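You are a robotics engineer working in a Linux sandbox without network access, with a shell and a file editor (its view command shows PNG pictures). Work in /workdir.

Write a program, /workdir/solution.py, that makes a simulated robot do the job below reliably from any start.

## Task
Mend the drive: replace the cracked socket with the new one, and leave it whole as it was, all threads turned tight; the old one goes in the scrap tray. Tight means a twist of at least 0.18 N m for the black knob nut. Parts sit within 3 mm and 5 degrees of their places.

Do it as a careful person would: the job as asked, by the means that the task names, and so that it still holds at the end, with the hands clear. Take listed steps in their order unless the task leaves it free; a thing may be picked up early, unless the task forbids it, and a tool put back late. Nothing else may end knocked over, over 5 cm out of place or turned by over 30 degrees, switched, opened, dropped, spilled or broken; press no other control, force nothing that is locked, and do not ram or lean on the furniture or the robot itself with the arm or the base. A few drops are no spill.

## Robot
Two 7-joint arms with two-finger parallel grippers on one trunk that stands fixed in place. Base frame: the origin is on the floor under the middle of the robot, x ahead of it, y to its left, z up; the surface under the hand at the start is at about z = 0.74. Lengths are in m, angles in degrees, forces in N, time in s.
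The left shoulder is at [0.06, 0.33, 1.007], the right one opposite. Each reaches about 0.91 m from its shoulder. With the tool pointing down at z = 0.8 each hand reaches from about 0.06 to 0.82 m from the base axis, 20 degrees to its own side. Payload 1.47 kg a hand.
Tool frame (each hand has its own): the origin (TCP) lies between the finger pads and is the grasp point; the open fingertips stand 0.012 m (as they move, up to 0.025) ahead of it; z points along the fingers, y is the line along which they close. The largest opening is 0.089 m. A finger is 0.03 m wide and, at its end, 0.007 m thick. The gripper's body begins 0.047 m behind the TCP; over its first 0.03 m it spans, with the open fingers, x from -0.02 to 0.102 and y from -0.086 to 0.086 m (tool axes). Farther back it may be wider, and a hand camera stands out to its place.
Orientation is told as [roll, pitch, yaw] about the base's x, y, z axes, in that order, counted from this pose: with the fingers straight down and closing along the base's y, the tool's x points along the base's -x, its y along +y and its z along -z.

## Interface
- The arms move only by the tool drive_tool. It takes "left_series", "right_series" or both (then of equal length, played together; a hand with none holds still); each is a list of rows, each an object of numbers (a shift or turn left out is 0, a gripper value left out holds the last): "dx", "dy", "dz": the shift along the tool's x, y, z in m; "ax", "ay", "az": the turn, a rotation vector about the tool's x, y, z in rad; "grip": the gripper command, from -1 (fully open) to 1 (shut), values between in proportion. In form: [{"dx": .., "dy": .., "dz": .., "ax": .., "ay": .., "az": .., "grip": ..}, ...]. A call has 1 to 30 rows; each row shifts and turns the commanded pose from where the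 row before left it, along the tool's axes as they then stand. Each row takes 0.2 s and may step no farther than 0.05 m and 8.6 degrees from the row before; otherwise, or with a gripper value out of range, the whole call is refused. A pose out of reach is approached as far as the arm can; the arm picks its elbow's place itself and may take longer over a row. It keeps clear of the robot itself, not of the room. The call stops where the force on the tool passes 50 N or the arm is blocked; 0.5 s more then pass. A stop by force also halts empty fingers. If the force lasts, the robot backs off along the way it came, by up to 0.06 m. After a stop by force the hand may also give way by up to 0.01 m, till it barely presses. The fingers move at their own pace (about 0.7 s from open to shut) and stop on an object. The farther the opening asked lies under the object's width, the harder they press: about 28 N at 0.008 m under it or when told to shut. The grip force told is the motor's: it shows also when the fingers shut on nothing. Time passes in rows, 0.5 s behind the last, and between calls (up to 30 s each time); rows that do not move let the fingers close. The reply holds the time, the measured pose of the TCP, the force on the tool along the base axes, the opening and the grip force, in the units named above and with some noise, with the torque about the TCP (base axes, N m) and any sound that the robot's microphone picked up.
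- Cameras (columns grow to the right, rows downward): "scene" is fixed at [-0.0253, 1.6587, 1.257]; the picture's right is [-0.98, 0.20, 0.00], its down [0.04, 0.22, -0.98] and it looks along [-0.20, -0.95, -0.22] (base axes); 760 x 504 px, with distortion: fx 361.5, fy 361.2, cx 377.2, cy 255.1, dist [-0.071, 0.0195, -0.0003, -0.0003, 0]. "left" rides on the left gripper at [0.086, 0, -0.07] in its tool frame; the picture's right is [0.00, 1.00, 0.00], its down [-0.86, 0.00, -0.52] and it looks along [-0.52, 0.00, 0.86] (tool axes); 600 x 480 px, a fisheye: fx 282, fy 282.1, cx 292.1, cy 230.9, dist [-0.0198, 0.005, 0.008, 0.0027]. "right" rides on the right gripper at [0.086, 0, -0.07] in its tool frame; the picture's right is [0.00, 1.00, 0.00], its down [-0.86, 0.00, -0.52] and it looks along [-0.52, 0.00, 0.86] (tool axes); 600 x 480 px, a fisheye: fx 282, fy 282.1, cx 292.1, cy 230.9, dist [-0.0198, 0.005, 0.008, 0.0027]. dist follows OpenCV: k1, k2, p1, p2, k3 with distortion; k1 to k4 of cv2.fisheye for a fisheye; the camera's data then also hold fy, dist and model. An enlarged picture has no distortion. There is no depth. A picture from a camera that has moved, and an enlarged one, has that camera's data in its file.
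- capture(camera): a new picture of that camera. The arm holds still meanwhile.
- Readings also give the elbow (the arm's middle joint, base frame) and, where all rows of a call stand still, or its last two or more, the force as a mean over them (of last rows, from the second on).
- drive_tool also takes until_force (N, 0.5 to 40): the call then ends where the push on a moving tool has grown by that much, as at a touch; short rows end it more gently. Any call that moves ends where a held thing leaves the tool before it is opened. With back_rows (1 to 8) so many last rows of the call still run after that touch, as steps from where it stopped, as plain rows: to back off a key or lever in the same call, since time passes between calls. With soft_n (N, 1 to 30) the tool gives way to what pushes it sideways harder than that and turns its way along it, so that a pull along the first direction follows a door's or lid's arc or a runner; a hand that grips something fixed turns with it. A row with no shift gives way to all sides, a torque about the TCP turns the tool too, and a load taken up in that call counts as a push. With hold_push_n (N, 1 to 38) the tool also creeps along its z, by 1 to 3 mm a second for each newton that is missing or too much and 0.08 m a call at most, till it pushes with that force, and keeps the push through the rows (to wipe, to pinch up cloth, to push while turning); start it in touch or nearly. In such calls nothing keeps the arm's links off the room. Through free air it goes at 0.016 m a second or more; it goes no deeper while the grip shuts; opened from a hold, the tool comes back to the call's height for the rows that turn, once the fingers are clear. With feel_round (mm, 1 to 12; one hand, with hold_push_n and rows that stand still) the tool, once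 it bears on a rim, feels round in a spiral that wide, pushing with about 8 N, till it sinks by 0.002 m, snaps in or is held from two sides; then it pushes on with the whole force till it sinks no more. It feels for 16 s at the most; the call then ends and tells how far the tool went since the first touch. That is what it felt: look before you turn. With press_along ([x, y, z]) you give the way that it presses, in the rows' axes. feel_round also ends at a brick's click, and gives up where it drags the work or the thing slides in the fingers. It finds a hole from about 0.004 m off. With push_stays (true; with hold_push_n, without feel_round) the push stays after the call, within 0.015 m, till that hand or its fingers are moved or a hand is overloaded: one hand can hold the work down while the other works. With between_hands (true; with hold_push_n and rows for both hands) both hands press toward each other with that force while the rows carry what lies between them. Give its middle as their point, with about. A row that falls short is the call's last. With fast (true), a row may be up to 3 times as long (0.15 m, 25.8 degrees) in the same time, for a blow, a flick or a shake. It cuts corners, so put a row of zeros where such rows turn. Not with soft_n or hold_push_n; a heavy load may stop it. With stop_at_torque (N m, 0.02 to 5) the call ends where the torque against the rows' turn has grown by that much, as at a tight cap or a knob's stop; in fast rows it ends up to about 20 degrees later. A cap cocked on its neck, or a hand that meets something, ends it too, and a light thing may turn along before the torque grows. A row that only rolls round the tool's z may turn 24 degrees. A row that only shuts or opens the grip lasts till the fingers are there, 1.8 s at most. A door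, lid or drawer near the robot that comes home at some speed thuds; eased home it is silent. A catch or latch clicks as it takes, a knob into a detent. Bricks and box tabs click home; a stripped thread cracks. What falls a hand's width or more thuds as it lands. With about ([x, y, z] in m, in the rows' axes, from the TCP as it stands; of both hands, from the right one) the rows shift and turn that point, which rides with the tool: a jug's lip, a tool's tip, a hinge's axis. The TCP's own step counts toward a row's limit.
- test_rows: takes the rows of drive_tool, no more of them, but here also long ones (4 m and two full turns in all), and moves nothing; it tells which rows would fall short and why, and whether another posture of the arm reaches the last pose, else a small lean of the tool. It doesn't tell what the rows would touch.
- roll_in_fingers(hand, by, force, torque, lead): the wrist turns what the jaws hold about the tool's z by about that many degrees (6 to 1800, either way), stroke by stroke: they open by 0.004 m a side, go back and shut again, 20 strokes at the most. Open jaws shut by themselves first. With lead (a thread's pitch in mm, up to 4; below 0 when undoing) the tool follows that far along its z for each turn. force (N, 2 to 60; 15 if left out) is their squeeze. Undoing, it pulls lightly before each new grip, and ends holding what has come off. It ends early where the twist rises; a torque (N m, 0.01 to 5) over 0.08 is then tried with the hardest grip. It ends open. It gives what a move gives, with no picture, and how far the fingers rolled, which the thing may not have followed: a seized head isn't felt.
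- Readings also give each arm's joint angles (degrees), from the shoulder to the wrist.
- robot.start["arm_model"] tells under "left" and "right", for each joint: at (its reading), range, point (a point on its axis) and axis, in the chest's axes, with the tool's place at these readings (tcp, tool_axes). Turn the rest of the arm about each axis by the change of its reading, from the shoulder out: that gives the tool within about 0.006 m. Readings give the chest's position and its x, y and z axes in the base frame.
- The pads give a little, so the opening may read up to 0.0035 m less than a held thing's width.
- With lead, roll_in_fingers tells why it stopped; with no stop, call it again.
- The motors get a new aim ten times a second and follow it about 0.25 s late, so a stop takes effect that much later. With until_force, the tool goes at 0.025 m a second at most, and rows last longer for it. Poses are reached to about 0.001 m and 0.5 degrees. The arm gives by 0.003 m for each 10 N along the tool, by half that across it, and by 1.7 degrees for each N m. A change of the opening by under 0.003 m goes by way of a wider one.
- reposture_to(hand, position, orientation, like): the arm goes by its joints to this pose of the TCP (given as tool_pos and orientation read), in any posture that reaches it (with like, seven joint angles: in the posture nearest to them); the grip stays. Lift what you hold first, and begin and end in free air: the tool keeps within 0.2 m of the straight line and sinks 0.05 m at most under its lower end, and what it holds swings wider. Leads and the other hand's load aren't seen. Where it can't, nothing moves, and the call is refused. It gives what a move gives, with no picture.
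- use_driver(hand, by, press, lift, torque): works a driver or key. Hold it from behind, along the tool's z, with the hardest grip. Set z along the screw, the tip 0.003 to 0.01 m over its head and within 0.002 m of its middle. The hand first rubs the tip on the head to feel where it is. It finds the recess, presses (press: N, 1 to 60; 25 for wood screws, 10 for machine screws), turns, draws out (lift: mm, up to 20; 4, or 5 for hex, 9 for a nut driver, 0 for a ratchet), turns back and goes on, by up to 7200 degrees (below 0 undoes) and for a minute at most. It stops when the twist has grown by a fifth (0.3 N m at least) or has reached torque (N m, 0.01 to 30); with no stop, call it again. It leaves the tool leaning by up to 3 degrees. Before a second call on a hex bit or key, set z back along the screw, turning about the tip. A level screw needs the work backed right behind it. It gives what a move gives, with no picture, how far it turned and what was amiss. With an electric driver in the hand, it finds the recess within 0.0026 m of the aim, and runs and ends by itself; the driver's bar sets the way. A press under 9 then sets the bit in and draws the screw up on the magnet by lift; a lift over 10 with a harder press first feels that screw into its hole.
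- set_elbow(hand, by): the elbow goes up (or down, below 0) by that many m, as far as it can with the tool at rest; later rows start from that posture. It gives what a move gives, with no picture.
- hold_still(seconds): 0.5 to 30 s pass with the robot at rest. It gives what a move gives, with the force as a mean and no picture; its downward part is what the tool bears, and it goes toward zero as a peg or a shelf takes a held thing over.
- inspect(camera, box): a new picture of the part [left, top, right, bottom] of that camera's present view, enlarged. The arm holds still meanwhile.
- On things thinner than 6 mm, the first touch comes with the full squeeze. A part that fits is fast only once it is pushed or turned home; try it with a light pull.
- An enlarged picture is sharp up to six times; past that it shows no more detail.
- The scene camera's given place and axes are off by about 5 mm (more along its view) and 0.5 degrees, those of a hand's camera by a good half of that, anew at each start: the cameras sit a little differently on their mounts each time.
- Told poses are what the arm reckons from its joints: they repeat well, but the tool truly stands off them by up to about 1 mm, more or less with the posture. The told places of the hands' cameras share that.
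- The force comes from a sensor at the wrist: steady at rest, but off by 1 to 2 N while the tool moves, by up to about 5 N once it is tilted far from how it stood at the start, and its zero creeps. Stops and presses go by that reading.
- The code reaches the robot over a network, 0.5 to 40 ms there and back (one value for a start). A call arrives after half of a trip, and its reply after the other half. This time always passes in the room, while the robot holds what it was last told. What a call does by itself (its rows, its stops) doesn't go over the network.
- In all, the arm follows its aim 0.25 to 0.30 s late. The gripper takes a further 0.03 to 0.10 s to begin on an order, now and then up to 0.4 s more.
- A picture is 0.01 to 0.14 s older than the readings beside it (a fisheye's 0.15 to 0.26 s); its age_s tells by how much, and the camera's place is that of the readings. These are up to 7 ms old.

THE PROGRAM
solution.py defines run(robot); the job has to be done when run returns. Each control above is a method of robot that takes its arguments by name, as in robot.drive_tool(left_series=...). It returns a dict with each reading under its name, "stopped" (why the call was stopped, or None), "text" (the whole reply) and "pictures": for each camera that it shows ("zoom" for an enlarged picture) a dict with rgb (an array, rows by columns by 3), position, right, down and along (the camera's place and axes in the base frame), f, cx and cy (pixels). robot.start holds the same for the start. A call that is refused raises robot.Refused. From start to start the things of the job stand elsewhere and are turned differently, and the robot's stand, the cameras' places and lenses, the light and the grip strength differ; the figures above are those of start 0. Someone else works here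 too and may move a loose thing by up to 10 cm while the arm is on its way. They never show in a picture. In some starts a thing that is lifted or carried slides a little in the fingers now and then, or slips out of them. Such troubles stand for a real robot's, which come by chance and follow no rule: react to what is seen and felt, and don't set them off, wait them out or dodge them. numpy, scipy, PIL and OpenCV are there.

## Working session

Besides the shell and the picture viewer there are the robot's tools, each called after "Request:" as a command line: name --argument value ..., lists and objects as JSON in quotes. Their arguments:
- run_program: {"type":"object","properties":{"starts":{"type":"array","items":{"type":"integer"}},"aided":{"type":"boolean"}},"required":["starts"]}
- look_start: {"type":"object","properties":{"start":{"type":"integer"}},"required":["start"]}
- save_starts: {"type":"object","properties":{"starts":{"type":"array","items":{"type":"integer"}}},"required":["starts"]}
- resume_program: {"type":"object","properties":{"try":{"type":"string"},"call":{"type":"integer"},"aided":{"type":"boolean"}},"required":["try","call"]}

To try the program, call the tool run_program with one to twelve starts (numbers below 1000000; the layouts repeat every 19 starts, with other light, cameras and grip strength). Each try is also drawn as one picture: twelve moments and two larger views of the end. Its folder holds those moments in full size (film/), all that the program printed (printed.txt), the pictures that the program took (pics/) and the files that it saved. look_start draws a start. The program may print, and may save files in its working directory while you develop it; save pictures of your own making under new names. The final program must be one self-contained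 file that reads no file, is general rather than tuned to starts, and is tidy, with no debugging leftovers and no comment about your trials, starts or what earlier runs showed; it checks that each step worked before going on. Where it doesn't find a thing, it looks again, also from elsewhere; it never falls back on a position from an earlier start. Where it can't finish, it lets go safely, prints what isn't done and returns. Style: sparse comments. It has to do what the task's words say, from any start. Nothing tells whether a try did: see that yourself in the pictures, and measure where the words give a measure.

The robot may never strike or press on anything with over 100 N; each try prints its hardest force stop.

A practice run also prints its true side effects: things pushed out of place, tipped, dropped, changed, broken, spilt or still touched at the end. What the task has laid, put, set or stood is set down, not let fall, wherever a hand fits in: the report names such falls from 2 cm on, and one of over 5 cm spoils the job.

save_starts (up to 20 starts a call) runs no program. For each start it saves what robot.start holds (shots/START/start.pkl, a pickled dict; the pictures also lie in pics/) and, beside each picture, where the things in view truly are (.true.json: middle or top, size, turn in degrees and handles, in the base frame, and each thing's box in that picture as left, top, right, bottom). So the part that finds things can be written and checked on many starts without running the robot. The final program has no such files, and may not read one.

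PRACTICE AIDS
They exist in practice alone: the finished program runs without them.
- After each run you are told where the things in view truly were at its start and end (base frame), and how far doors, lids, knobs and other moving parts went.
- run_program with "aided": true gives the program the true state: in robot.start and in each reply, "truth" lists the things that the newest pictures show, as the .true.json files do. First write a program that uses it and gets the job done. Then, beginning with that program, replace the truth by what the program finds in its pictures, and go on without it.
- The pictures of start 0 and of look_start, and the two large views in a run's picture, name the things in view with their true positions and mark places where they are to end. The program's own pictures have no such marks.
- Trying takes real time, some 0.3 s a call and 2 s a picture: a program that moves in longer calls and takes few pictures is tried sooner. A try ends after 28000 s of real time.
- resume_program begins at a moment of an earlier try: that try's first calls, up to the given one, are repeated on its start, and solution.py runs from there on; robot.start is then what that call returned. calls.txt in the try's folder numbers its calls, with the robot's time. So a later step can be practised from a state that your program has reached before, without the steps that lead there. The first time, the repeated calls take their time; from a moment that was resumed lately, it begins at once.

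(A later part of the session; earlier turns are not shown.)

```bash
cd /workdir && cat src/i_job.py
```

```text
# ---------------------------------------------------------------- the job

LOOK_DISTANCE = 0.07
PITCH, TIGHT = 1 * MM, 0.3


class Strokes:
    """Turns a nut on its stud, stroke by stroke; angles count anticlockwise from above."""

    def __init__(self, arm, nut, opening):
        """The fingers are round the nut, whose pose is given in the base frame."""
        self.arm, self.start, self.opening, self.turned = arm, arm.pose, opening, 0.0
        self.nut = inv(self.start) @ nut
        straight = lean_of(self.start) < 2
        self.axis = -UP if straight else self.nut[:3, 2]
        self.stroke, self.step = (180, 22.5) if straight else (90, 8.2)
        self.about, self.unloaded = apply(self.nut, 0.014 * UP), arm.read("wrist_force")[2]

    def winding(self, degrees, step=90):
        count = max(1, int(np.ceil(abs(degrees) / min(step, self.step))))
        return [row(np.r_[0, 0, 0, self.axis * np.radians(degrees / count)])] * count

    def rising(self, height):
        return [row(np.r_[self.axis * height, 0, 0, 0])]

    def play(self, rows, **options):
        return self.arm.drive(rows, about=self.about.tolist(), **options)

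    def wind(self, way):
        """One stroke, giving way to the stud. Tells whether it ran freely."""
        if way > 0:
            return self.play([grip_row(0)] + self.winding(self.stroke) + [STILL] * 2, soft_n=1)
        return self.play([grip_row(0)] + self.winding(-self.stroke, 12) + [STILL] * 2, soft_n=1, stop_at_torque=0.1)

    def holds_on(self):
        """Pull lightly. Tells whether the thread holds the nut; if not, it stays lifted."""
        self.play(self.rising(0.004) + [STILL] * 3)
        if self.unloaded - self.arm.read("mean force")[2] < 2.5:
            return False
        self.play(self.rising(-0.004))
        return True

    def swung(self, way):
        angle = way * yaw_of(self.arm.pose @ inv(self.start))
        return way * ((angle + 60) % 360 - 60)

    def regrip(self, way):
        """Open and go back to the start of the stroke, at the height that the nut has reached."""
        angle = self.swung(way)
        self.turned += angle
        self.play([grip_row(self.opening)] + self.winding(-angle) + self.rising(PITCH * angle / 360) + [STILL])
        self.arm.settle(raised(self.start, PITCH * self.turned / 360))
        self.unloaded = self.arm.read("wrist_force")[2]

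    def twist(self):
        return self.arm.read("moment")[2] - np.cross(self.arm.pose[:3, :3] @ self.about, self.arm.read("wrist_force"))[2]

    def tighten(self):
        """Turn on in small steps. Tells whether the twist has reached the tight value."""
        idle = self.twist()
        self.arm.grip(0)
        for _ in range(20):
            self.play(self.winding(-3))
            if self.twist() - idle > TIGHT:
                return True
        return False


class Job(Scene):
    def steps(self):
        yield "find the drive, the new socket and the scrap tray", self.survey
        for part in self.covers:
            yield f"take off the {part.name}", partial(self.carry, part, None, None)
        yield "put the cracked socket in the scrap tray", partial(self.carry, self.old, self.tray_places, self.scrap)
        for part in [self.new] + self.covers[::-1]:
            yield f"fit the {part.name}", partial(self.carry, part, self.seat_places, self.install)

    # Planning

    def clear(self, tool, opening, part, on_drive):
        hand = hand_shape(round(opening / MM), True)
        margins = {self.drive: -0.001 if on_drive else 0.0015, self.tray: 0.006}
        return self.bench.headroom(apply(tool, hand.skin)) > 0.0005 and all(
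            gap(body.shape, body.T, hand, tool) > margins.get(body, 0.003) for body in self.bodies(part))

    def stations(self, part, T, tool, way):
        """The tool's poses for working on the part at T; on a stud they span a stroke that way round."""
        stroke = 0 if not part.threaded else 180 if lean_of(T @ tool) < 2 else 90
        return [T @ flat(0, 0, 0, angle) @ tool for angle in np.linspace(0, way * stroke, 3 if way * stroke else 1)]

    def deliveries(self, arm, part, hold, places):
        """The places to which this hold can bring the part, easiest first, each as (strain, place, the tool's poses)."""
        to_seat, options = places == self.seat_places, []
        for T in places(part):
            if lean_of(T @ hold.tool) < (22 if to_seat else 33):
                tools = self.stations(part, T, hold.tool, -to_seat)
                options.append((max(arm.strain(tool, not part.held) for tool in tools), T, tools))
        return sorted((option for option in options if option[0] < np.inf), key=lambda option: option[0])

    def best_place(self, arm, part, hold, places):
        return next((T for _, T, tools in self.deliveries(arm, part, hold, places)[:12]
                     if all(self.clear(tool, hold.opening, part, places == self.seat_places) for tool in tools)), None)

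    def plan(self, part, places=None, way=1):
        """An arm and a hold that take the part to one of the places or, without any, to the bench."""
        seated, options = self.seated(part), []
        for hold, arm in product(part.holds(), self.arms):
            tools = self.stations(part, part.T, hold.tool, way * seated)
            cost = hold.cost + max(map(arm.strain, tools)) + 100 * (arm is not self.main)
            if cost < np.inf and places:
                cost += min((strain for strain, *_ in self.deliveries(arm, part, hold, places)), default=np.inf)
            elif cost < np.inf and not seated:
                cost += 3 * part.attitude(hold.tool, hold.opening)[0]
            options.append((cost, arm, hold, tools))
        for cost, arm, hold, tools in sorted(options, key=lambda option: option[0]):
            if (cost < np.inf and gap(part.shape, np.eye(4), hand_shape(round(hold.opening / MM), True), hold.tool) > 0
                    and all(self.clear(tool, hold.opening, part, seated) for tool in tools + [backed(tools[0], 0.03)])
                    and (not places or self.best_place(arm, part, hold, places) is not None)):
                return arm, hold
        return None

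    def seat_places(self, part):
        seat = levelled(self.drive.T @ part.seat)
        return [seat @ flat(0, 0, 0, yaw) for yaw in (range(0, 360, 20) if part.threaded else [0])]

    def tray_places(self, part):
        down = -(self.holder(part).pose @ part.T if part.held else part.T)[2, :3]
        rest = part.shape.resting(min(part.rests(), key=lambda R: angle_between(-R[2], down)))
        rest = shifted(rest, -apply(rest, part.shape.middle) * [1, 1, 0])
        return [flat(*self.tray.T[:2, 3], BENCH + 0.004, yaw_of(self.tray.T) + yaw) @ rest for yaw in range(0, 360, 15)]

    def holder(self, part):
        return next(arm for arm in self.arms if arm.load is part)

    def parking_place(self, arm, places):
        """A bare place on the bench for the load: near by, and such that it can go on from there to the places."""
        part, tool, bench = arm.load, inv(arm.load.T), self.bench
        rest = part.attitude(tool, arm.hold.opening)[1]
        tall, tipped = np.ptp(apply(rest, part.shape.corners)[:, 2]) > 0.06, lean_of(rest @ tool) > 35
        room = bench.room([(body, (0.11 if tall else 0.03) if body in (self.new, self.tray) else 0.0) for body in self.bodies(part)])
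        spots = np.stack(np.meshgrid(bench.XS[::3], bench.YS[::3]), -1).reshape(-1, 2)
        taker = self.nearest_arm(self.tray.T[:3, 3]) if places == self.tray_places else self.main
        for user in (arm, taker):
            spots = spots[np.abs(np.linalg.norm(spots - user.shoulder[:2], axis=1) - 0.47) < 0.2]
        here, options = arm.pose @ part.T, []
        for swing in range(-180, 180, 15 if tipped else 30):
            T = flat(0, 0, BENCH, yaw_of(here @ inv(rest)) + swing) @ rest
            free = room[bench.cells(spots[:, None] + apply(T, part.shape.skin[::5])[:, :2])].min(1)
            costs = (np.linalg.norm(spots - here[:2, 3], axis=1) + abs(swing) / 1500 - 8 * np.minimum(free, 0.08 if tipped else 0.055)
                     - 2 * np.minimum(bench.edge[bench.cells(spots)], 0.12))
            usable = ((costs[k], shifted(T, (*spots[k], 0))) for k in np.argsort(costs)[:400] if free[k] > 0.015)
            strained = ((cost, arm.strain(T @ tool), T) for cost, T in usable)
            options += islice(((cost + strain / 400, T) for cost, strain, T in strained if strain < 68), 0, 40, 4)
        feasible = (T for _, T in sorted(options, key=lambda option: option[0]) if self.clear(T @ tool, arm.hold.opening, part, False))
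        first = None
        for T in islice(feasible, 25):
            trial = copy(part)
            trial.held, trial.T = False, T
            if not places or tilt_of(T) > 3 or self.plan(trial, places):
                return T
            first = T if first is None else first
        if first is None:
            raise Trouble(f"there is no room on the bench for the {part.name}")
        return first

    # Handling

    def carry(self, part, places, deliver):
        """Deliver a part to one of the places, or without any to the bench, whatever befalls it on the way."""
        if part.fixed:
            self.set_fixed(part, False)
        upset = False
        for _ in range(14):
            try:
                if upset:
                    self.recover(places)
                upset = False
                for body in (self.drive, self.tray):
                    if body.lost:
                        self.hunt(body, 0.2, least=0.3)
                if part.lost:
                    self.locate(part)
                if not places and self.on_bench(part):
                    return
                arm, hold = (places and self.plan(part, places)) or self.plan(part) or (None, None)
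                if arm is None and part is self.old and self.over(self.tray, part, -0.015):
                    return
                if arm is None:
                    part.lost = True
                    raise Trouble("no hand can get at it")
                self.pick(arm, part, hold)
                place = self.best_place(arm, part, hold._replace(tool=inv(part.T)), places) if places else None
                if place is not None:
                    return deliver(arm, part, place)
                self.park(arm, places)
            except (Trouble, self.robot.Refused) as trouble:
                print(f"{part.name}: {trouble}")
                upset = True
        raise Trouble(f"the {part.name} could not be moved")

    def recover(self, places=None):
        """After a mishap: put down what is still held, and draw the hands back."""
        for arm in self.arms:
            if arm.load:
                arm.feel(arm.within_reach(raised(arm.pose, 0.015)), force=15)
                self.park(arm, places)
            elif arm.pose[2, 3] < TRAVEL_HEIGHT - 0.02:
                if arm.read("grip_force") > 3:
                    arm.grip(arm.width + 0.009)
                arm.move(arm.within_reach(backed(arm.pose, 0.03)), pace=0.015)
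                arm.move(*arm.way_up(arm.pose, TRAVEL_HEIGHT))

    def reach_for(self, arm, part, hold):
        """Bring the open fingers round a part, looking on the way and again on arrival."""
        self.call_up(arm)
        arm.travel(arm.within_reach(backed(part.T @ hold.tool, LOOK_DISTANCE)))
        arm.grip(hold.opening)
        self.measure_part(arm, part)
        before, target = part.T, part.T @ hold.tool
        if not arm.feel(arm.within_reach(backed(target, 0.035)), target):
            part.lost = True
            raise Trouble("the fingers met something on the way to it")
        self.measure(arm, {part: ON_DRIVE}, part.corners(), (3, 1.5, 1))
        self.confirm(part, before, 0.4, 0.004)
        part.T = shifted(before, (part.T[:3, 3] - before[:3, 3]) * [1, 1, 0])
        arm.settle(part.T @ hold.tool)

    def pick(self, arm, part, hold):
        self.reach_for(arm, part, hold)
        seated = self.seated(part)
        if seated and part.threaded:
            self.unscrew(arm, part, hold)
        arm.grip(0)
        if abs(arm.width - hold.width) > 0.006:
            part.lost = True
            raise Trouble("the fingers missed it")
        arm.take(part, hold)
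        start = arm.pose
        if not arm.feel(arm.within_reach(raised(start, 0.01 + (part.guided if seated else 0.005))), force=15):
            arm.feel(start, force=15)
            self.release(arm, lost=True)
            raise Trouble("it does not come loose")
        if not self.measure_held(arm):
            raise Trouble("it does not sit in the fingers as it should")

    def unscrew(self, arm, nut, hold):
        strokes = Strokes(arm, nut.T, hold.opening)
        while strokes.turned < 9 * 360:
            strokes.wind(1)
            if not strokes.holds_on():
                nut.T = arm.pose @ strokes.nut
                return
            strokes.regrip(1)
            nut.T = raised(nut.T, PITCH * strokes.stroke / 360)
        raise Trouble("it does not come off its thread")

    def convey(self, arm, target):
        """Carry the load, just clear of all that is in the way, until it hovers over the target."""
        skyline = self.bench.skyline(self.bodies(arm.load))
        points = np.vstack([hand_shape(round(arm.width / MM), True).skin, apply(arm.load.T, arm.load.shape.skin)])
        poses = arm.crossing(target)
        needed = [T[2, 3] + (skyline[self.bench.cells(apply(T, points))] - apply(T, points)[:, 2]).max() for T in poses]
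        heights = [min(max(needed[max(0, k - 1):k + 2]), BENCH + 0.29) for k in range(len(poses))]
        poses = [arm.within_reach(raised(T, height - T[2, 3])) for T, height in zip(poses, heights)]
        arm.move(*arm.way_up(arm.pose, heights[0]), *poses[1:], pace=0.04)

    def lower(self, arm, target):
        """Come down on the target from wherever the hand hovers. Tells whether the way was free."""
        return arm.feel(*arm.way_up(target, arm.pose[2, 3])[::-1], target)

    def release(self, arm, lost=False):
        part, tool = arm.load, arm.pose
        arm.leave(lost)
        arm.grip(arm.hold.opening)
        arm.move(*(arm.within_reach(backed(tool, distance)) for distance in (0.025, LOOK_DISTANCE)), pace=0.015)

    def set_down(self, arm, place, seen=True):
        """Lower the load until it stands, and let go. A load that is tipped is let go just over the bench."""
        part = arm.load
        target, tipped = place @ inv(part.T), lean_of(place @ inv(part.T)) > 35
        if not self.lower(arm, raised(target, 0.005)):
            if arm.pose[2, 3] - target[2, 3] > (0.012 if seen else 0.05):
                self.bench.bare &= ~self.bench.under(apply(place, part.shape.corners))
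                raise Trouble("something is in the way where it is to be put down")
        elif arm.feel(raised(target, -0.001 if tipped else -0.02), force=3, pace=0.002) and not tipped:
            raise Trouble("it found nothing to stand on")
        self.release(arm, lost=not seen or min(angle_between(R[2], place[2, :3]) for R in part.rests()) > 5)

    def park(self, arm, places):
        part = arm.load
        place = self.parking_place(arm, places)
        self.convey(arm, place @ inv(part.T))
        self.set_down(arm, place, self.measure_held(arm))
        if not part.lost:
            self.measure_part(arm, part)

    def scrap(self, arm, part, place):
        before = self.tray.T
        self.convey(arm, place @ inv(part.T))
        seen = self.measure_held(arm, [self.tray.corners()], {self.tray: ON_BENCH})
        self.confirm(self.tray, before, 0.3, 0.01)
        self.set_down(arm, shifted(place, (self.tray.T[:3, 3] - before[:3, 3]) * [1, 1, 0]), seen)
        before = self.tray.T
        self.measure(arm, {self.tray: ON_BENCH, part: ANYHOW}, self.tray.corners())
        self.confirm(self.tray, before, 0.3, 0.01)
        self.confirm(part, part.T, 0.3, 1)
        part.lost = False

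    def install(self, arm, part, place):
        seat = inv(levelled(self.drive.T)) @ place

        def aim(height):
            return raised(levelled(self.drive.T) @ seat, height) @ inv(part.T)

        def sight():
            before = self.drive.T
            seen = self.measure_held(arm, [apply(before @ seat @ inv(part.T), part.corners(1.3))], {self.drive: ON_BENCH})
            self.confirm(self.drive, before, 0.45, 0.02)
            if not seen or arm.strain(aim(0), False) == np.inf or not self.clear(aim(0), arm.width, part, True):
                raise Trouble("it has slid in the fingers")

        self.convey(arm, aim(0))
        sight()
        for attempt in range(4):
            if not self.lower(arm, aim(part.guided + 0.004)):
                raise Trouble("something is in the way of its seat")
            sight()
            arm.settle(aim(part.guided + 0.003))
            if self.start_thread(arm, aim(part.guided - 0.004)) if part.threaded else self.push_home(arm, aim(0), attempt > 0):
                break
            arm.feel(raised(arm.pose, aim(part.guided + 0.004)[2, 3] - arm.pose[2, 3]), force=15)
        else:
            raise Trouble("it does not go in")
        self.release(arm)
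        self.measure_part(arm, part)
        if part.threaded:
            self.screw_down(part)
        off = inv(self.drive.T @ part.seat) @ part.T
        if np.hypot(*off[:2, 3]) > 0.002 or abs(off[2, 3]) > 0.0025 or (abs(yaw_of(off)) > 3 and not part.threaded):
            raise Trouble("it does not sit right")
        self.set_fixed(part, True)

    def push_home(self, arm, home, search):
        arm.feel(raised(home, -0.004), force=8, pace=0.002)
        if search and arm.pose[2, 3] - home[2, 3] > 0.003:
            arm.drive([STILL] * 3, hold_push_n=10, feel_round=2.5, press_along=(-arm.pose[2, :3]).tolist())
        if arm.pose[2, 3] - home[2, 3] > 0.004:
            return False
        arm.feel(raised(arm.pose, -0.008), force=12, pace=0.001)
        return arm.pose[2, 3] - home[2, 3] < 0.0027

    def start_thread(self, arm, on_stud):
        """Set the held nut on its stud and turn it until the thread holds it."""
        strokes = Strokes(arm, arm.pose @ arm.load.T, arm.hold.opening)
        arm.feel(on_stud, force=3, pace=0.001)
        for _ in range(3):
            strokes.play(strokes.rising(-0.001) + strokes.winding(-strokes.stroke, 12) + strokes.rising(0.002), stop_at_torque=0.1)
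            if strokes.holds_on():
                return True
            strokes.play(strokes.winding(-strokes.swung(-1)) + strokes.rising(-0.005))
        return False

    def screw_down(self, nut):
        arm, hold = self.plan(nut, way=-1) or (None, None)
        if arm is None:
            raise Trouble("no hand can turn it")
        self.reach_for(arm, nut, hold)
        strokes, high = Strokes(arm, nut.T, hold.opening), nut.T
        while strokes.turned > -9 * 360:
            free = strokes.wind(-1)
            strokes.regrip(-1)
            nut.T = raised(high, PITCH * strokes.turned / 360)
            if not free:
                if strokes.tighten():
                    arm.take(nut, hold)
                    self.release(arm)
                    return self.measure_part(arm, nut)
                strokes.regrip(-1)
        raise Trouble("it does not turn tight")


def run(robot):
    job = Job(robot)
    steps = list(job.steps())
    for done, (name, step) in enumerate(steps):
        try:
            step()
        except (Trouble, robot.Refused) as trouble:
            print(f"Stopped: {trouble}. Not done: " + "; ".join(name for name, _ in steps[done:]) + ".")
            break
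    else:
        print("The drive is mended.")
    for _ in range(4):
        try:
            job.recover()
            for arm in job.arms:
                arm.rest()
            return
        except (Trouble, robot.Refused) as trouble:
            print(f"Clearing the hands: {trouble}")
```

```bash
cd /workdir && cat dev/hook.py dev/x_data.py dev/vis.py dev/pv.py dev/lg.sh dev/dg.py; ls runs | tail -20; ls dev
```

```text
# ---- dev hooks
import pickle,traceback,sys
np.set_printoptions(precision=2,suppress=True,linewidth=220)
LOG=open('log.txt','w');T0=time.time();CALLS=[0];NV=[0]
def log(*a): sys.modules['builtins'].print(*a,file=LOG,flush=True)
_print=print
def print(*a): _print(*a);log('PRINT',*a)
def pstr(T): return '%s y%.1f t%.1f'%(T[:3,3]*1000,yaw_of(T),tilt_of(T))
def hstr(T): return '%s r%s'%(T[:3,3]*1000,Rotation.from_matrix(T[:3,:3]@DOWN).as_euler('xyz',degrees=True).round(1))
TRUTH=[None]
def tstr(name):
    key={'dull':'frame','red':'scrap'}.get(name,name).split()[0].replace('first','knob').replace('second','knob')
    T=TRUTH[0] or [];T=T if isinstance(T,list) else T.get('things',[])
    return ' '.join('{%s y%s t%s z%s}'%(t['centre'],t.get('yaw'),t.get('tilt'),t.get('foot_top_z')) for t in T if key in t['name'] and 'centre' in t)
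SEEN={};ACTIVE=['none']
def watch():
    T=TRUTH[0] or [];T=T if isinstance(T,list) else T.get('things',[])
    for t in T:
        if 'centre' in t and 'nut' not in t['name']:
            n=t['name'];v=np.r_[np.array(t['centre'])*1e3,t.get('yaw',0),t.get('tilt',0)]
            if n in SEEN and np.abs(v-SEEN[n])[:3].max()>4 and ACTIVE[0].split()[0] not in n: log('TRUE MOVED',n,SEEN[n],v)
            SEEN[n]=v
class Spy:
    def __init__(s,r): s.r=r;s.start=r.start;s.Refused=r.Refused
    def __getattr__(s,n):
        def f(**k):
            CALLS[0]+=1
            try: o=getattr(s.r,n)(**k)
            except s.Refused as e: log('REFUSED',n,e,k);raise
            if 'truth' in o: TRUTH[0]=o['truth'];watch()
            if n in('capture','inspect'): return o
            sd=k.get('hand') or ('left' if 'left_series' in k else 'right');g=lambda x:np.array(o.get(sd+'_'+x,[]))
            ex=[l for l in o['text'].split('\n') if l and not l.startswith(('left_','right_','chest','t:','stopped','left joints','right joints'))]
            log('   c%d %s %s t%.0f n%d %s p%s o%s F%s M%s w%.1f q%s %s %s'%(CALLS[0],n[:5],sd[0],o['t'],len(k.get(sd+'_series',[])),{a:b for a,b in k.items() if not a.endswith('series') and a not in('about','press_along') and n=='drive_tool'} or '',(g('tool_pos')*1e3).round(1),g('orientation'),g('mean force') if len(g('mean force')) else g('wrist_force'),g('moment'),g('grip_width')*1e3,g('joint angles').round().astype(int),(o['stopped'] or '').replace('the force on the tool changed by as much as was asked','TOUCH').replace('the torque grew by the amount asked','TWIST').split('; the commanded')[0],' '.join(ex)[:200]))
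            return o
        return f
def nm(b): return getattr(b,'name',b.tint)
_fit=fit;QUIET=[0]
def fit(views,doubts,others=(),*a,**k):
    b4=[b.T for b in doubts];_fit(views,doubts,others,*a,**k)
    if QUIET[0]: return
    log('  fit',[getattr(v,'n',0) for v in views],*['%s m%.2f %s d%s |'%(nm(b),b.match,hstr(b.T) if b.held else pstr(b.T),twist_between(T,b.T)*[1e3,1e3,1e3,57.3,57.3,57.3]) for b,T in zip(doubts,b4)],'mount %s'%(views[0].mount*[1e3,1e3,1e3,57.3,57.3,57.3]) if k.get('calibrate') else '')
    if TRUTH[0]: log('     true',*[tstr(nm(b)) for b in doubts])
    v=views[-1];bodies=list(doubts)+[b for b in others if b not in doubts]
    im=(255*(v.rgb/255)**0.7).astype('u1')
    for b,c in zip(doubts,[(255,0,0),(255,255,0),(0,255,255)]):
        for u in v.project(apply(b.world(v.tool),v.outline(b,bodies)[0])): cv2.circle(im,(int(u[0]*16),int(u[1]*16)),12,c,-1,cv2.LINE_AA,4)
    cv2.imwrite('v%03d.jpg'%getattr(v,'n',0),im[::-1,::-1,::-1])
_find=find
def find(views,body,*a,**k):
    QUIET[0]+=1;t=time.time()
    try: r=_find(views,body,*a,**k)
    finally: QUIET[0]-=1
    log('  find',[getattr(v,'n',0) for v in views],nm(body),r,'m%.2f'%body.match,pstr(body.T),'%.1fs'%(time.time()-t));return r
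_look=Arm.look
def look(self,*a,**k):
    v=_look(self,*a,**k);NV[0]+=1;v.n=NV[0]
    p=dict(v.picture);p['rgb']=cv2.imencode('.jpg',np.asarray(p['rgb'])[...,::-1],[1,97])[1].tobytes()
    pickle.dump(dict(p=p,tool=v.tool,width=self.width,mount=self.mount.copy(),truth=TRUTH[0]),open('v%03d.pk'%v.n,'wb'));return v
Arm.look=look
def traced(n):
    f=getattr(Job,n)
    def g(self,*a,**k):
        if n=='pick': ACTIVE[0]=a[1].name
        if n=='locate':
            pickle.dump(dict(name=a[0].name,T=a[0].T,drive=self.drive.T,tray=self.tray.T,parts=[(p.name,p.T,p.fixed,p.lost,p.offset) for p in self.parts]),open('loc%03d.pk'%(NV[0]+1),'wb'))
            r=f(self,*a,**k);log('NOTE located',a[0].name,pstr(a[0].T),'m%.2f'%a[0].match,tstr(a[0].name),'loc%03d'%NV[0]);return r
        log('>',n,*[nm(x) if isinstance(x,Body) else x.side if isinstance(x,Arm) else 'lean %.0f w%.0f'%(lean_of(a[1].T@x.tool),x.width*1e3) if isinstance(x,Hold) else '' for x in a],'(real %.0f)'%(time.time()-T0))
        return f(self,*a,**k)
    setattr(Job,n,g)
for n in 'carry pick park scrap install recover hunt locate unscrew start_thread screw_down push_home'.split():
    if hasattr(Job,n): traced(n)
_run=run
def run(robot):
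    try: _run(Spy(robot))
    except Exception: log(traceback.format_exc());_print(traceback.format_exc()[-1500:])
    log('END real %.0f'%(time.time()-T0))
def truth_of(part,near):
    T=TRUTH[0];T=T if isinstance(T,list) else T['things']
    key={'first':'knob','second':'knob'}.get(part.name.split()[0],part.name.split()[0])
    c=[t for t in T if key in t['name'] and 'centre' in t and tuple(t['centre']) not in near]
    return c
def data_step(self,part,rng):
    if part.fixed: self.set_fixed(part,False)
    self.recover()
    arm,hold=self.plan(part) or (None,None)
    self.pick(arm,part,hold)
    P={'first':.7,'second':.7,'guard':.3,'spring':.75,'motor':.35,'keeper':.75}.get(part.name.split()[0],1)
    seat=self.drive.T@part.seat;on=rng.random()<P
    a=rng.uniform(0,6.28);d=np.array([np.cos(a),np.sin(a),0])
    if on:
        tgt=shifted(seat,d*rng.uniform(0,.04))@inv(part.T)
        if arm.strain(tgt,False)==np.inf: tgt=shifted(arm.pose,tgt[:3,3]-arm.pose[:3,3])
        self.convey(arm,tgt)
    else:
        self.convey(arm,self.parking_place(arm,None)@inv(part.T));arm.move(arm.within_reach(raised(arm.pose,rng.uniform(0,.11))))
    here=arm.pose;arm.leave(True);v=rng.uniform(0,.02)
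    rows=rows_through(here,[arm.within_reach(shifted(here,(-d*(1 if on else 0)+[-.5,0,0])*v*4))],v+.001)
    rows[min(1,len(rows)-1)].update(grip_row(hold.width+.008));arm.drive(rows+[STILL]*3)
    self.recover();first=NV[0]+1;seen=[]
    for roll in (-120,0,120):
        self.view_from(arm,part.T[:3,3],TRAVEL_HEIGHT+.04,roll);seen+=truth_of(part,())
    if part.threaded:
        seen=[t for t in seen if all(np.linalg.norm(np.array(t['centre'])-o)>.008 for o in OTHER+[apply(self.drive.T@self.parts[1].seat,(0,0,.01))]*(part is self.parts[0]))]
    if not seen: log('NOTE gone',part.name);return
    t=seen[-1];middle=np.array(t['centre']);OTHER.append(middle);others=self.bodies(part)
    height=self.bench.skyline(others)[self.bench.under(middle+circle(0,0,0.09)@np.eye(2,3))].max()
    height=np.clip(max(height,t['foot_top_z'][1]+0.06)+0.03,0,TRAVEL_HEIGHT);r=part.shape.radius*1.1+.008
    for roll in (110,0,-110): self.view_from(arm,middle,height,roll,middle+r*np.array(list(product((-1,1),repeat=3)))*.8)
    pickle.dump(dict(name=part.name,T=part.T,first=first,truth=t,drive=self.drive.T,tray=self.tray.T,parts=[(p.name,p.T,p.fixed,p.lost,p.offset) for p in self.parts]),open('drop%03d.pk'%first,'wb'))
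    log('NOTE dropped',part.name,'on' if on else 'off','from z%.0f'%(1e3*(part.T[2,3]-BENCH)),'D',(1e3*apply(inv(self.drive.T),middle)).round(),'tilt',t['tilt'],'foot %.0f'%(1e3*(t['foot_top_z'][0]-BENCH)),'moved %.0f'%(1e3*np.linalg.norm((middle-part.T[:3,3])[:2])),'v',first)
OTHER=[]
def steps(self):
    rng=np.random.default_rng(int(abs(self.arms[0].wide.rgb.sum()))%100000)
    yield 'survey',self.survey
    for p in self.parts: yield p.name,partial(data_step,self,p,rng)
Job.steps=steps
import pickle,glob,os,sys,time
for f in ['a_head','b_solid','c_parts','d_view','e_find']:
    if os.path.exists(f'/workdir/src/{f}.py'): exec(compile(open(f'/workdir/src/{f}.py').read(),f,'exec'))
np.set_printoptions(precision=2,suppress=True,linewidth=200)
def tool_of(d,side): return pose(d[side+'_tool_pos'],Rotation.from_euler('xyz',d[side+'_orientation'],degrees=True).as_matrix()@DOWN)
def load(f,mount,side=None):
    d=pickle.load(open(f,'rb'));side=side or d['side']
    p=d['pictures'].get(side) or d['pictures']['zoom']
    v=View(p,tool_of(d,side),d[side+'_grip_width'],mount);v.d=d;v.name=f[-22:];return v
def overlay(v,bodies,z=1,grip=False):
    im=(255*(v.rgb/255)**0.7).astype('u1');im=cv2.resize(im,None,fx=z,fy=z,interpolation=cv2.INTER_CUBIC)
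    cols=[(255,0,0),(255,255,0),(0,255,255),(255,0,255),(0,255,0),(255,128,0),(128,128,255),(255,255,255)]
    for i,b in enumerate(bodies):
        if not hasattr(b.shape,'points'): continue
        P,_=v.outline(b,bodies)
        for u in (v.project(apply(b.world(v.tool),P))+.5)*z-.5: cv2.circle(im,(int(u[0]*16),int(u[1]*16)),14,cols[i%8],-1,cv2.LINE_AA,4)
    if grip:
        for s in v.hand.solids:
            for a,b,*_ in s.edges():
                u=v.project(apply(v.tool,np.linspace(a,b,12)))*z
                if np.abs(u).max()<3000: cv2.polylines(im,[u.astype('i4')],False,(0,255,0))
    im=np.ascontiguousarray(im[::-1,::-1]);cv2.putText(im,getattr(v,'name',''),(3,14),0,.45,(255,255,0))
    return im
def show(ims,cols=3,f='/tmp/m.png'):
    h=max(i.shape[0] for i in ims);w=max(i.shape[1] for i in ims);W=np.zeros((h*((len(ims)+cols-1)//cols),w*cols,3),'u1')
    for k,i in enumerate(ims): W[h*(k//cols):h*(k//cols)+i.shape[0],w*(k%cols):w*(k%cols)+i.shape[1]]=i
    cv2.imwrite(f,W[...,::-1])
def pstr(T): return '%s yaw %.2f tilt %.2f'%(T[:3,3]*1000,yaw_of(T),tilt_of(T))
def ortho(v,T,z,xr,yr,res=0.2):
    xs=np.arange(*xr,res);ys=np.arange(*yr,res)[::-1]
    X=np.stack([*np.meshgrid(xs,ys),np.full((len(ys),len(xs)),z)],-1)*MM
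    u=v.project(apply(T,X)).astype('f4')
    im=cv2.remap((255*(v.rgb/255)**0.7).astype('u1'),u,None,cv2.INTER_LINEAR)
    for x in range(int(np.ceil(xr[0]/10))*10,int(xr[1]),10):
        i=int(round((x-xr[0])/res));im[::4,i]=(255,0,0);cv2.putText(im,str(x),(i+2,10),0,.35,(255,255,0))
    for y in range(int(np.ceil(yr[0]/10))*10,int(yr[1]),10):
        i=int(round((ys[0]-y)/res))
        if 0<=i<len(ys): im[i,::4]=(255,0,0);cv2.putText(im,str(y),(0,i-2),0,.35,(255,255,0))
    return im

import json
def shot(i):
    d=pickle.load(open(f'/workdir/shots/{i}/start.pkl','rb'));L={}
    for c in ('left','right','scene'):
        for f in glob.glob(f'/workdir/shots/{i}/pics/*_{c}.true.json'):
            for t in (lambda j: j if isinstance(j,list) else j['things'])(json.load(open(f))):
                if 'centre' in t: L[t['name']]=flat(*t['centre'][:2],.74,t['yaw'])
    V=[View(d['pictures'][s],tool_of(d,s),d[s+'_grip_width'],np.zeros(6)) for s in ('left','right')]
    for v,s in zip(V,'LR'): v.name=f'{i}{s}';v.d=d
    if 'drive frame' in L: L['drive frame']=L['drive frame']@flat(0,.007,0)
    return V,L
SEATS=dict(socket=(29.3,0,76.4),keeper=(47.85,0,96.8),motor=(-42.2,0,12.4),spring=(27.5,-48.05,117.6),guard=(0,0,117.9))
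def whole(): return joined([(frame_shape(),np.eye(4))]+[(globals()[n+'_shape'](),pose(np.array(c)*MM)) for n,c in SEATS.items()]+[(nut_shape(),flat(x,0,.1238)) for x in (.105,-.105)])
def pk(run,n,mount=None):
    d=pickle.load(open(f'/workdir/runs/{run}/v{n:03d}.pk','rb'));p=d['p'];p['rgb']=cv2.imdecode(np.frombuffer(p['rgb'],'u1'),1)[...,::-1]
    v=View(p,d['tool'],d['width'],d['mount'] if mount is None else mount);v.name=f'{run} {n}';return v
# pv.py run n n n ... : show saved views (raw, or the fitted overlay with j prefix)
exec(open('/workdir/dev/vis.py').read())
ims=[]
for a in sys.argv[2:]:
    if a[0]=='j': im=cv2.imread('/workdir/runs/%s/v%03d.jpg'%(sys.argv[1],int(a[1:])))[...,::-1]
    else: im=overlay(pk(sys.argv[1],int(a)),[])
    ims.append(cv2.resize(im,None,fx=420/im.shape[0],fy=420/im.shape[0],interpolation=cv2.INTER_AREA))
show(ims,3)
# usage: lg.sh run from to width (compact log)
sed -n "${2:-1},${3:-9999}p" /workdir/runs/$1/log.txt | sed -E "s/\[ +/[/g; s/ +/ /g; s/ \]/]/g; s/ q\[[^]]*\]//; s/([0-9]{3}\.[0-9])[0-9]/\1/g; s/'until_force': /uf/; s/'stop_at_torque': /st/; s/drive l //; s/stopped in row ([0-9]+) \([a-z]+ hand\):/row \1/; s/ z\[[^]]*\]//g; s/; the commanded.*//" | sed -E "${NOM:+s/ M\[[^]]*\]//}" | cut -c1-${4:-260}
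# digest of runs: dg.py 014
import sys,glob,re
for d in sorted(glob.glob('/workdir/runs/%s*'%sys.argv[1]),key=lambda s:int(s.split('start')[-1].split('_')[0])):
    try: L=open(d+'/log.txt').read().split('\n')
    except OSError: continue
    print('==',d.split('/')[-1],L[-2]);ctx=''
    for i,l in enumerate(L):
        if l.startswith('> '): ctx=l[2:].split('(real')[0]
        if l.startswith(('PRINT','TRUE MOVED','REFUSED','NOTE','Traceback')) or 'left the tool' in l or 'thud' in l or 'crack' in l.split('heard')[-1] and 'heard' in l:
            l=re.sub(r' +',' ',re.sub(r' [oFMq]\[[^]]*\]','',l));print('  %d [%s] %s'%(i+1,re.sub(' +',' ',ctx).strip(),l[:int(sys.argv[2]) if sys.argv[2:] else 170]))
014_start5
014_start6
014_start7
014_start8
014_start9
015_start8
016_start19
016_start30
017_start20
017_start21
017_start22
017_start23
017_start24
017_start25
017_start26
017_start27
017_start28
017_start29
017_start31
017_start49
build.sh
dg.py
e1.py
e2.py
e3.py
e4.py
e5.py
e6.py
e7.py
ed.py
hook.py
kin.py
lg.sh
lib0.py
model.py
mont.py
pk.py
pv.py
r1.py
r2.py
r3.py
t1.py
t10.py
t2.py
t3.py
t4.py
t5.py
t6.py
t7.py
t8.py
t9.py
tri.py
vis.py
x_data.py
x_nut.py
x_nut2.py
```

```bash
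cd /workdir && NOM=1 bash dev/lg.sh 017_start49 1 400 200 | head -120
```

```text
> hunt dull (real 0)
 find [0, 0] dull True m0.58 [664.0 82.61 739.4] y-64.8 t0.3 8.3s
 c1 repos r t6 n0 p[280.1 -490.1 1096.9] o[0. -0.3 143.8] F[-0.1 0. 0.1] w88.7 
 c2 drive r t7 n3 p[280.2 -490.1 1096.9] o[-0.2 0.1 143.9] F[0.04 0.18 -0.1] w88.7 
 c3 repos l t9 n0 p[616.4 67.1 999.7] o[0.1 0.2 17.7] F[0.4 -0.6 -0.6] w88.7 
 c4 t10 n3 p[616.3 67.3 1000.1] o[-0.2 -0.4 17.7] F[0.28 0.09 0.05] w88.7 
 c6 repos l t13 n0 p[592.7 42.2 1000.3] o[0.1 -18. 107.7] F[-0.7 0.6 1.] w88.7 
 c7 t14 n3 p[592.7 42.3 999.8] o[0.2 -18. 107.6] F[-0.34 0.84 0.94] w88.7 
 c9 repos l t17 n0 p[689. 90.3 999.7] o[-0.1 8.1 -162.3] F[0.2 -0.1 -0.2] w88.7 
 c10 t18 n3 p[688.1 90. 999.9] o[-0.1 8.1 -162.4] F[-0.1 0.11 -0.15] w88.7 
 c12 repos l t20 n0 p[628.4 167.9 999.8] o[-0.3 -15.1 -67.2] F[0.3 -0.9 -0.7] w88.7 
 c13 t22 n3 p[628.4 167.7 1000.] o[0.4 -14.9 -67.5] F[0.3 -0.79 -1.13] w88.7 
 fit [1, 2, 3, 4] dull m0.65 [663.4 83.21 739.9] y-65.3 t0.0 d[-0.64 0.6 -0.01 -0.01 -0.02 -0.48] | mount [1.45 2.16 -2.15 -0.08 0.1 0.14]
 true {[0.658, 0.081, 0.805] y-65.0 t0}
> hunt red (real 32)
 find [0, 0, 1, 2, 3, 4] red True m0.64 [582.2 -246.7 738.6] y60.5 t0.1 15.5s
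> hunt new socket (real 47)
 find [0, 0, 1, 2, 3, 4] new socket True m0.62 [479.5 -64.36 739.8] y-143.1 t0.0 16.5s
> recover (real 65)
> pick left first knob nut lean 0 w29 (real 65)
 c15 repos l t40 n0 p[619.3 178.4 979.6] o[-0.2 -0.2 92.3] F[0.1 -0.3 0.1] w88.7 
 c16 t41 n3 p[619.1 178.8 968.3] o[0.3 0.3 92.4] F[0. 0. 0.] w88.7 
 c17 t42 n1 p[619.3 178.8 968.3] o[0.3 0.3 92.4] F[-0.32 -0.04 0.18] w38.0 
 fit [5] dull m0.88 [663.3 83.76 739.8] y-65.3 t0.1 d[-0.03 0.55 -0.12 -0.08 -0.04 0.02] | first knob nut m0.94 [618.8 179.2 863.7] y-59.5 t0.0 d[0.43 -0.31 0.09 0.02 0.07 -0.25] | 
 true {[0.658, 0.081, 0.805] y-65.0 t0} {[0.619, 0.179, 0.873] y-65.0 t0} {[0.708, -0.011, 0.873] y-65.0 t0}
 c19 t46 n16 {uf5.0} p[619. 179. 897.9] o[0. -0.1 97.7] F[0.3 0.1 0.2] w38.0 
 fit [6] first knob nut m0.91 [618.9 179.2 864.0] y-59.6 t0.0 d[0.08 -0.05 0.3 -0.02 0.04 -0.09] | 
 true {[0.619, 0.179, 0.873] y-65.0 t0} {[0.708, -0.011, 0.873] y-65.0 t0}
> unscrew left first knob nut lean 0 w29 (real 79)
 c21 t50 n11 {'soft_n': 1} p[619.1 179.1 898.4] o[0. 0.1 -82.3] F[0.12 -0.56 0.05] w29.3 
 c22 t51 n4 p[619.1 179.1 898.4] o[0.1 0.1 -82.4] F[3.15 -0.8 -5.9] w29.3 
 c23 t52 n1 p[619.1 179.1 898.4] o[0.1 0.1 -82.3] F[0.1 0. 0.1] w29.3 
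 c24 t55 n11 p[619.4 179.3 898.9] o[-0.1 0. 97.7] F[0.2 0. -0.2] w38.3 
 c25 t58 n11 {'soft_n': 1} p[618.9 179.1 899.6] o[-0.2 0. -82.1] F[1.11 0.02 0.15] w29.3 
 c26 t59 n4 p[618.9 179.1 899.5] o[-0.2 0. -82.1] F[4.07 -0.75 -4.76] w29.3 
 c27 t60 n1 p[618.9 179.1 899.5] o[-0.1 0. -82.1] F[1.6 -0.3 0.3] w29.3 
 c28 t63 n12 p[618.9 178.6 899.8] o[-0.1 0. 97.8] F[-0.1 0.1 -0.1] w38.3 
 c29 t64 n2 p[618.9 179.4 898.7] o[-0.1 0. 97.9] F[-0.1 -0.1 -0.3] w38.3 
 c30 t67 n11 {'soft_n': 1} p[619.2 178.6 899.1] o[-0.2 0. -82.] F[0.56 -1.26 0.14] w29.3 
 c31 t69 n4 p[619.2 178.6 899.1] o[-0.2 0. -82.1] F[2.41 -1.12 -5.77] w29.3 
 c32 t70 n1 p[619.2 178.6 899.1] o[-0.2 0. -82.1] F[-1.2 0.1 0.] w29.3 
 c33 t73 n12 p[619.6 178.4 899.1] o[0.3 0. 97.7] F[0.1 -0.2 -0.3] w38.3 
 c34 t74 n2 p[619.6 178.3 899.1] o[0.3 0. 97.8] F[-0.1 0. -0.2] w38.3 
 c35 t77 n11 {'soft_n': 1} p[618.8 179.9 899.7] o[0. -0.1 -82.1] F[-1.96 1.13 1.1] w29.3 
 c36 t78 n4 p[618.8 179.9 899.7] o[-0.1 -0.1 -82.2] F[3.46 -0.61 -6.4] w29.3 
 c37 t79 n1 p[618.9 179.9 899.7] o[-0.1 -0.1 -82.2] F[-0.1 0.3 0.] w29.3 
 c38 t82 n12 p[619.5 179.5 900.5] o[-0.3 0.1 97.8] F[-0.4 0.1 -0.4] w38.3 
 c39 t83 n2 p[618.8 179.6 899.6] o[0.2 0. 97.8] F[0.2 0.1 0.2] w38.3 
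 c40 t86 n11 {'soft_n': 1} p[619.3 178.6 900.] o[0.1 -0.2 -82.1] F[0.25 -1.39 0.27] w29.3 
 c41 t87 n4 p[619.2 178.6 900.] o[0. -0.2 -82.1] F[3.17 -1.47 -5.91] w29.3 
 c42 t88 n1 p[619.3 178.6 900.] o[0. -0.2 -82.1] F[-0.1 -0.3 0.3] w29.3 
 c43 t91 n12 p[619.1 177.6 900.5] o[0.1 -0.1 97.9] F[0.1 0.1 0.3] w38.3 
 c44 t92 n2 p[619.4 179.6 900.7] o[0.1 -0.1 97.4] F[0.3 -0.3 0.3] w38.3 
 c45 t96 n11 {'soft_n': 1} p[619.2 178.7 901.4] o[-0.1 0. -82.4] F[0.53 -0.98 1.02] w29.3 
 c46 t97 n4 p[619.1 178.7 901.4] o[-0.1 0. -82.4] F[3.57 -1.46 -5.8] w29.3 
 c47 t98 n1 p[619.2 178.7 901.4] o[-0.1 0. -82.4] F[0.5 -0.6 -0.1] w29.3 
 c48 t100 n11 p[619.3 178.2 901.3] o[0.1 0.3 97.5] F[0.5 0.1 -0.1] w38.3 
 c49 t101 n2 p[618.3 179. 901.5] o[0. -0.2 98.1] F[0.3 0.2 -0.4] w38.3 
 c50 t105 n11 {'soft_n': 1} p[619. 178.9 902.1] o[-0.2 0. -82.1] F[0.28 -0.86 0.46] w28.7 
 c51 t106 n4 p[619. 178.9 902.1] o[-0.2 0. -82.1] F[2.2 -1.1 -4.84] w28.7 
 c52 t107 n1 p[619. 178.9 902.1] o[-0.2 0. -82.1] F[-0.4 -0.5 0.3] w28.7 
 c53 t110 n12 p[618.5 178.1 902.4] o[-0.1 -0.1 97.9] F[0.2 0.1 0.] w38.3 
 c54 t111 n2 p[619.8 179.1 900.9] o[-0.1 -0.1 98.] F[0.3 -0.2 0.1] w38.3 
 c55 t114 n11 {'soft_n': 1} p[618.7 179.4 901.8] o[0.2 -0.4 -82.3] F[-0.28 0.08 0.47] w29.3 
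 c56 t115 n4 p[618.7 179.4 901.8] o[0.2 -0.4 -82.3] F[2.23 -0.64 -6.3] w29.3 
 c57 t116 n1 p[618.7 179.4 901.8] o[0.2 -0.4 -82.3] F[-1.5 0.4 -0.1] w29.3 
 c58 t119 n12 p[618.8 179.6 901.9] o[-0.2 0.2 97.7] F[0.3 0.3 -0.1] w38.3 
 c59 t122 n11 {'soft_n': 1} p[618.9 178.9 902.3] o[0. -0.3 -81.9] F[0.13 -0.17 0.13] w28.7 
 c60 t124 n4 p[618.9 178.9 902.3] o[0. -0.3 -81.9] F[2.95 1.36 -6.14] w28.7 
 c61 t124 n1 p[618.9 178.9 902.3] o[0. -0.3 -81.9] F[0. 2.5 -0.2] w28.7 
 c62 t128 n12 p[619.3 177.5 903.1] o[0. 0.1 97.6] F[0.5 0.2 0.] w38.3 
 c63 t129 n2 p[619.2 179.8 901.6] o[0. 0.1 97.6] F[0.3 0.1 0.5] w38.3 
 c64 t132 n11 {'soft_n': 1} p[618.6 178.8 902.2] o[0.2 0. -82.2] F[0.26 -0.9 0.14] w29.3 
 c65 t133 n4 p[618.5 178.7 902.2] o[0.3 0.1 -82.2] F[2.37 -0.95 -7.24] w29.3 
 c66 t134 n1 p[618.5 178.7 902.2] o[0.3 0.1 -82.2] F[-2.7 0.2 0.2] w29.3 
 c67 t137 n12 p[618.7 178.7 902.2] o[0. -0.1 97.8] F[0.2 0.1 0.] w38.3 
 c68 t140 n11 {'soft_n': 1} p[618.5 179. 902.7] o[0. -0.1 -82.2] F[-0.17 -0.33 0.03] w29.3 
 c69 t141 n4 p[618.5 179. 902.7] o[0. -0.1 -82.2] F[3. -1.11 -6.26] w29.3 
 c70 t142 n1 p[618.5 179. 902.7] o[0. -0.1 -82.2] F[-0.1 -0.4 0.] w29.3 
 c71 t145 n12 p[618.8 178.2 902.4] o[-0.2 0.2 97.7] F[0.3 0.1 -0.2] w38.0 
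 c72 t146 n2 p[619. 179. 903.8] o[0.2 -0.3 97.7] F[0.8 0.3 -0.1] w38.3 
 c73 t149 n11 {'soft_n': 1} p[619. 178.8 904.3] o[0.1 0.1 -81.8] F[-0.13 -0.14 -0.17] w28.7 
 c74 t151 n4 p[618.7 178.8 904.3] o[0.1 0.1 -81.8] F[3. -0.67 -6.27] w28.7 
 c75 t152 n1 p[618.8 178.8 904.2] o[0.1 0.1 -81.8] F[0.5 0.3 -0.3] w28.7 
 c76 t156 n12 p[618.5 178.6 905.5] o[-0.6 -0.2 97.5] F[0.1 0.4 0.] w38.3 
 c77 t157 n2 p[619.6 178.9 903.6] o[0.3 0.2 97.5] F[0.1 0.1 -0.1] w38.3 
 c78 t160 n11 {'soft_n': 1} p[619.1 179.3 903.8] o[0.2 -0.1 -82.4] F[-0.02 0.1 -0.08] w29.3 
 c79 t162 n4 p[618.8 179.1 907.9] o[0.2 -0.1 -82.5] F[0.17 0.02 -0.45] w29.3 
 c80 t162 n1 p[618.8 179.1 907.9] o[0.2 -0.1 -82.5] F[0.04 0.22 -0.47] w29.3 
 c81 t164 n5 {uf15} p[618.9 179.1 924.] o[0.2 -0.1 -82.4] F[0.1 0. -0.5] w29.3 
 fit [7] first knob nut m0.86 [-0.7 0.49 33.36] r[-0.1 -0.1 157.8] d[-0.51 0.47 -0.78 0.09 -0.08 0.56] | 
 true {[0.619, 0.179, 0.9] y114.0 t0} {[0.708, -0.011, 0.873] y-65.0 t0}
 c83 t170 n26 p[618.3 167.7 937.7] o[0.3 0.1 92.9] F[-0.2 0.3 -0.4] w29.3 
 c84 t172 n7 p[604.3 208.4 938.1] o[0.3 0. 92.9] F[0.08 0.16 -0.08] w37.1 heard: thud
> recover (real 225)
 c85 t173 n4 p[604.4 208.8 967.4] o[0.3 0. 92.9] F[-0.4 0.3 -0.2] w37.1 
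 c86 t174 n2 p[604. 209. 980.3] o[0.3 0. 92.9] F[0.3 0.1 -0.1] w37.1 
 c87 t176 n1 p[603.9 209. 980.3] o[0.3 0. 92.9] F[0.56 0.18 -0.18] w75.1 
 c88 repos l t177 n0 p[603.1 154.4 1020.] o[0. 0.1 43.6] F[0.2 0. -0.3] w75.1 
 c89 t178 n3 p[603.1 154.6 1019.9] o[0. 0.1 43.8] F[0.31 0.06 -0.25] w75.1 
 c91 repos l t182 n0 p[637. 163.1 1019.7] o[0.2 -0.1 164.] F[0. 0.3 0.] w75.1 
 c92 t183 n3 p[636.6 162.4 1020.1] o[-0.1 0. 163.7] F[0.28 0.17 -0.12] w75.1 
 c94 repos l t186 n0 p[612.5 188.4 1019.8] o[0. 0.1 -76.1] F[0.3 0.4 0.1] w75.1 
 c95 t187 n3 p[613.4 187.1 1019.9] o[0. 0.1 -76.2] F[0.1 0.1 -0.18] w75.1 
 c97 repos l t188 n0 p[592.3 200.7 979.9] o[-0.1 0.1 -85.4] F[-0.1 0. -0.2] w75.1 
 c98 t190 n4 p[592.5 201. 934.4] o[0. 0.1 -86.] F[0.1 -0.1 0.1] w75.1 
 c100 t191 n3 p[592.8 200.9 980.4] o[0. 0.1 -86.] F[0.1 -0.6 -0.3] w75.1 
 c101 repos l t194 n0 p[613.7 175.7 979.7] o[-0.1 -0.1 164.3] F[-0.3 0.2 0.] w75.1 
 c102 t195 n4 p[612.9 175.3 934.4] o[0. -0.1 164.4] F[0.1 -0.2 -0.1] w75.1 
 c104 t197 n3 p[612.6 175.6 980.3] o[0. -0.1 164.4] F[0.6 0.3 -0.3] w75.1 
 c105 repos l t199 n0 p[582. 164.7 980.1] o[-0.1 0. 54.4] F[0.5 0.1 -0.5] w75.1 
 c106 t201 n4 p[582.4 164.6 934.8] o[-0.1 0. 54.5] F[0.3 0.3 -0.1] w75.1 
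NOTE dropped first knob nut on from z164 D [-117. -22. 22.] tilt 180 foot 12 moved 27 v 8
> recover (real 262)
 c108 t202 n4 p[582.8 165.1 964.3] o[-0.1 0. 54.5] F[0.1 0.2 -0.1] w75.1 
 c109 t203 n2 p[582.9 164.9 980.5] o[-0.1 0. 54.5] F[0.2 -0.1 0.1] w75.1 
> pick left second knob nut lean 19 w29 (real 264)
 c110 repos l t205 n0 p[705.9 19. 980.3] o[0. 18.9 92.2] F[0.7 -1. -1.5] w75.1 
 c111 t206 n3 p[706.2 20.3 962.5] o[-0.1 18.9 92.1] F[0.7 -0.8 -1.5] w75.1 
 c112 t207 n1 p[706.2 20.2 962.4] o[-0.1 18.9 92.1] F[0.53 -0.94 -1.28] w38.3 
```

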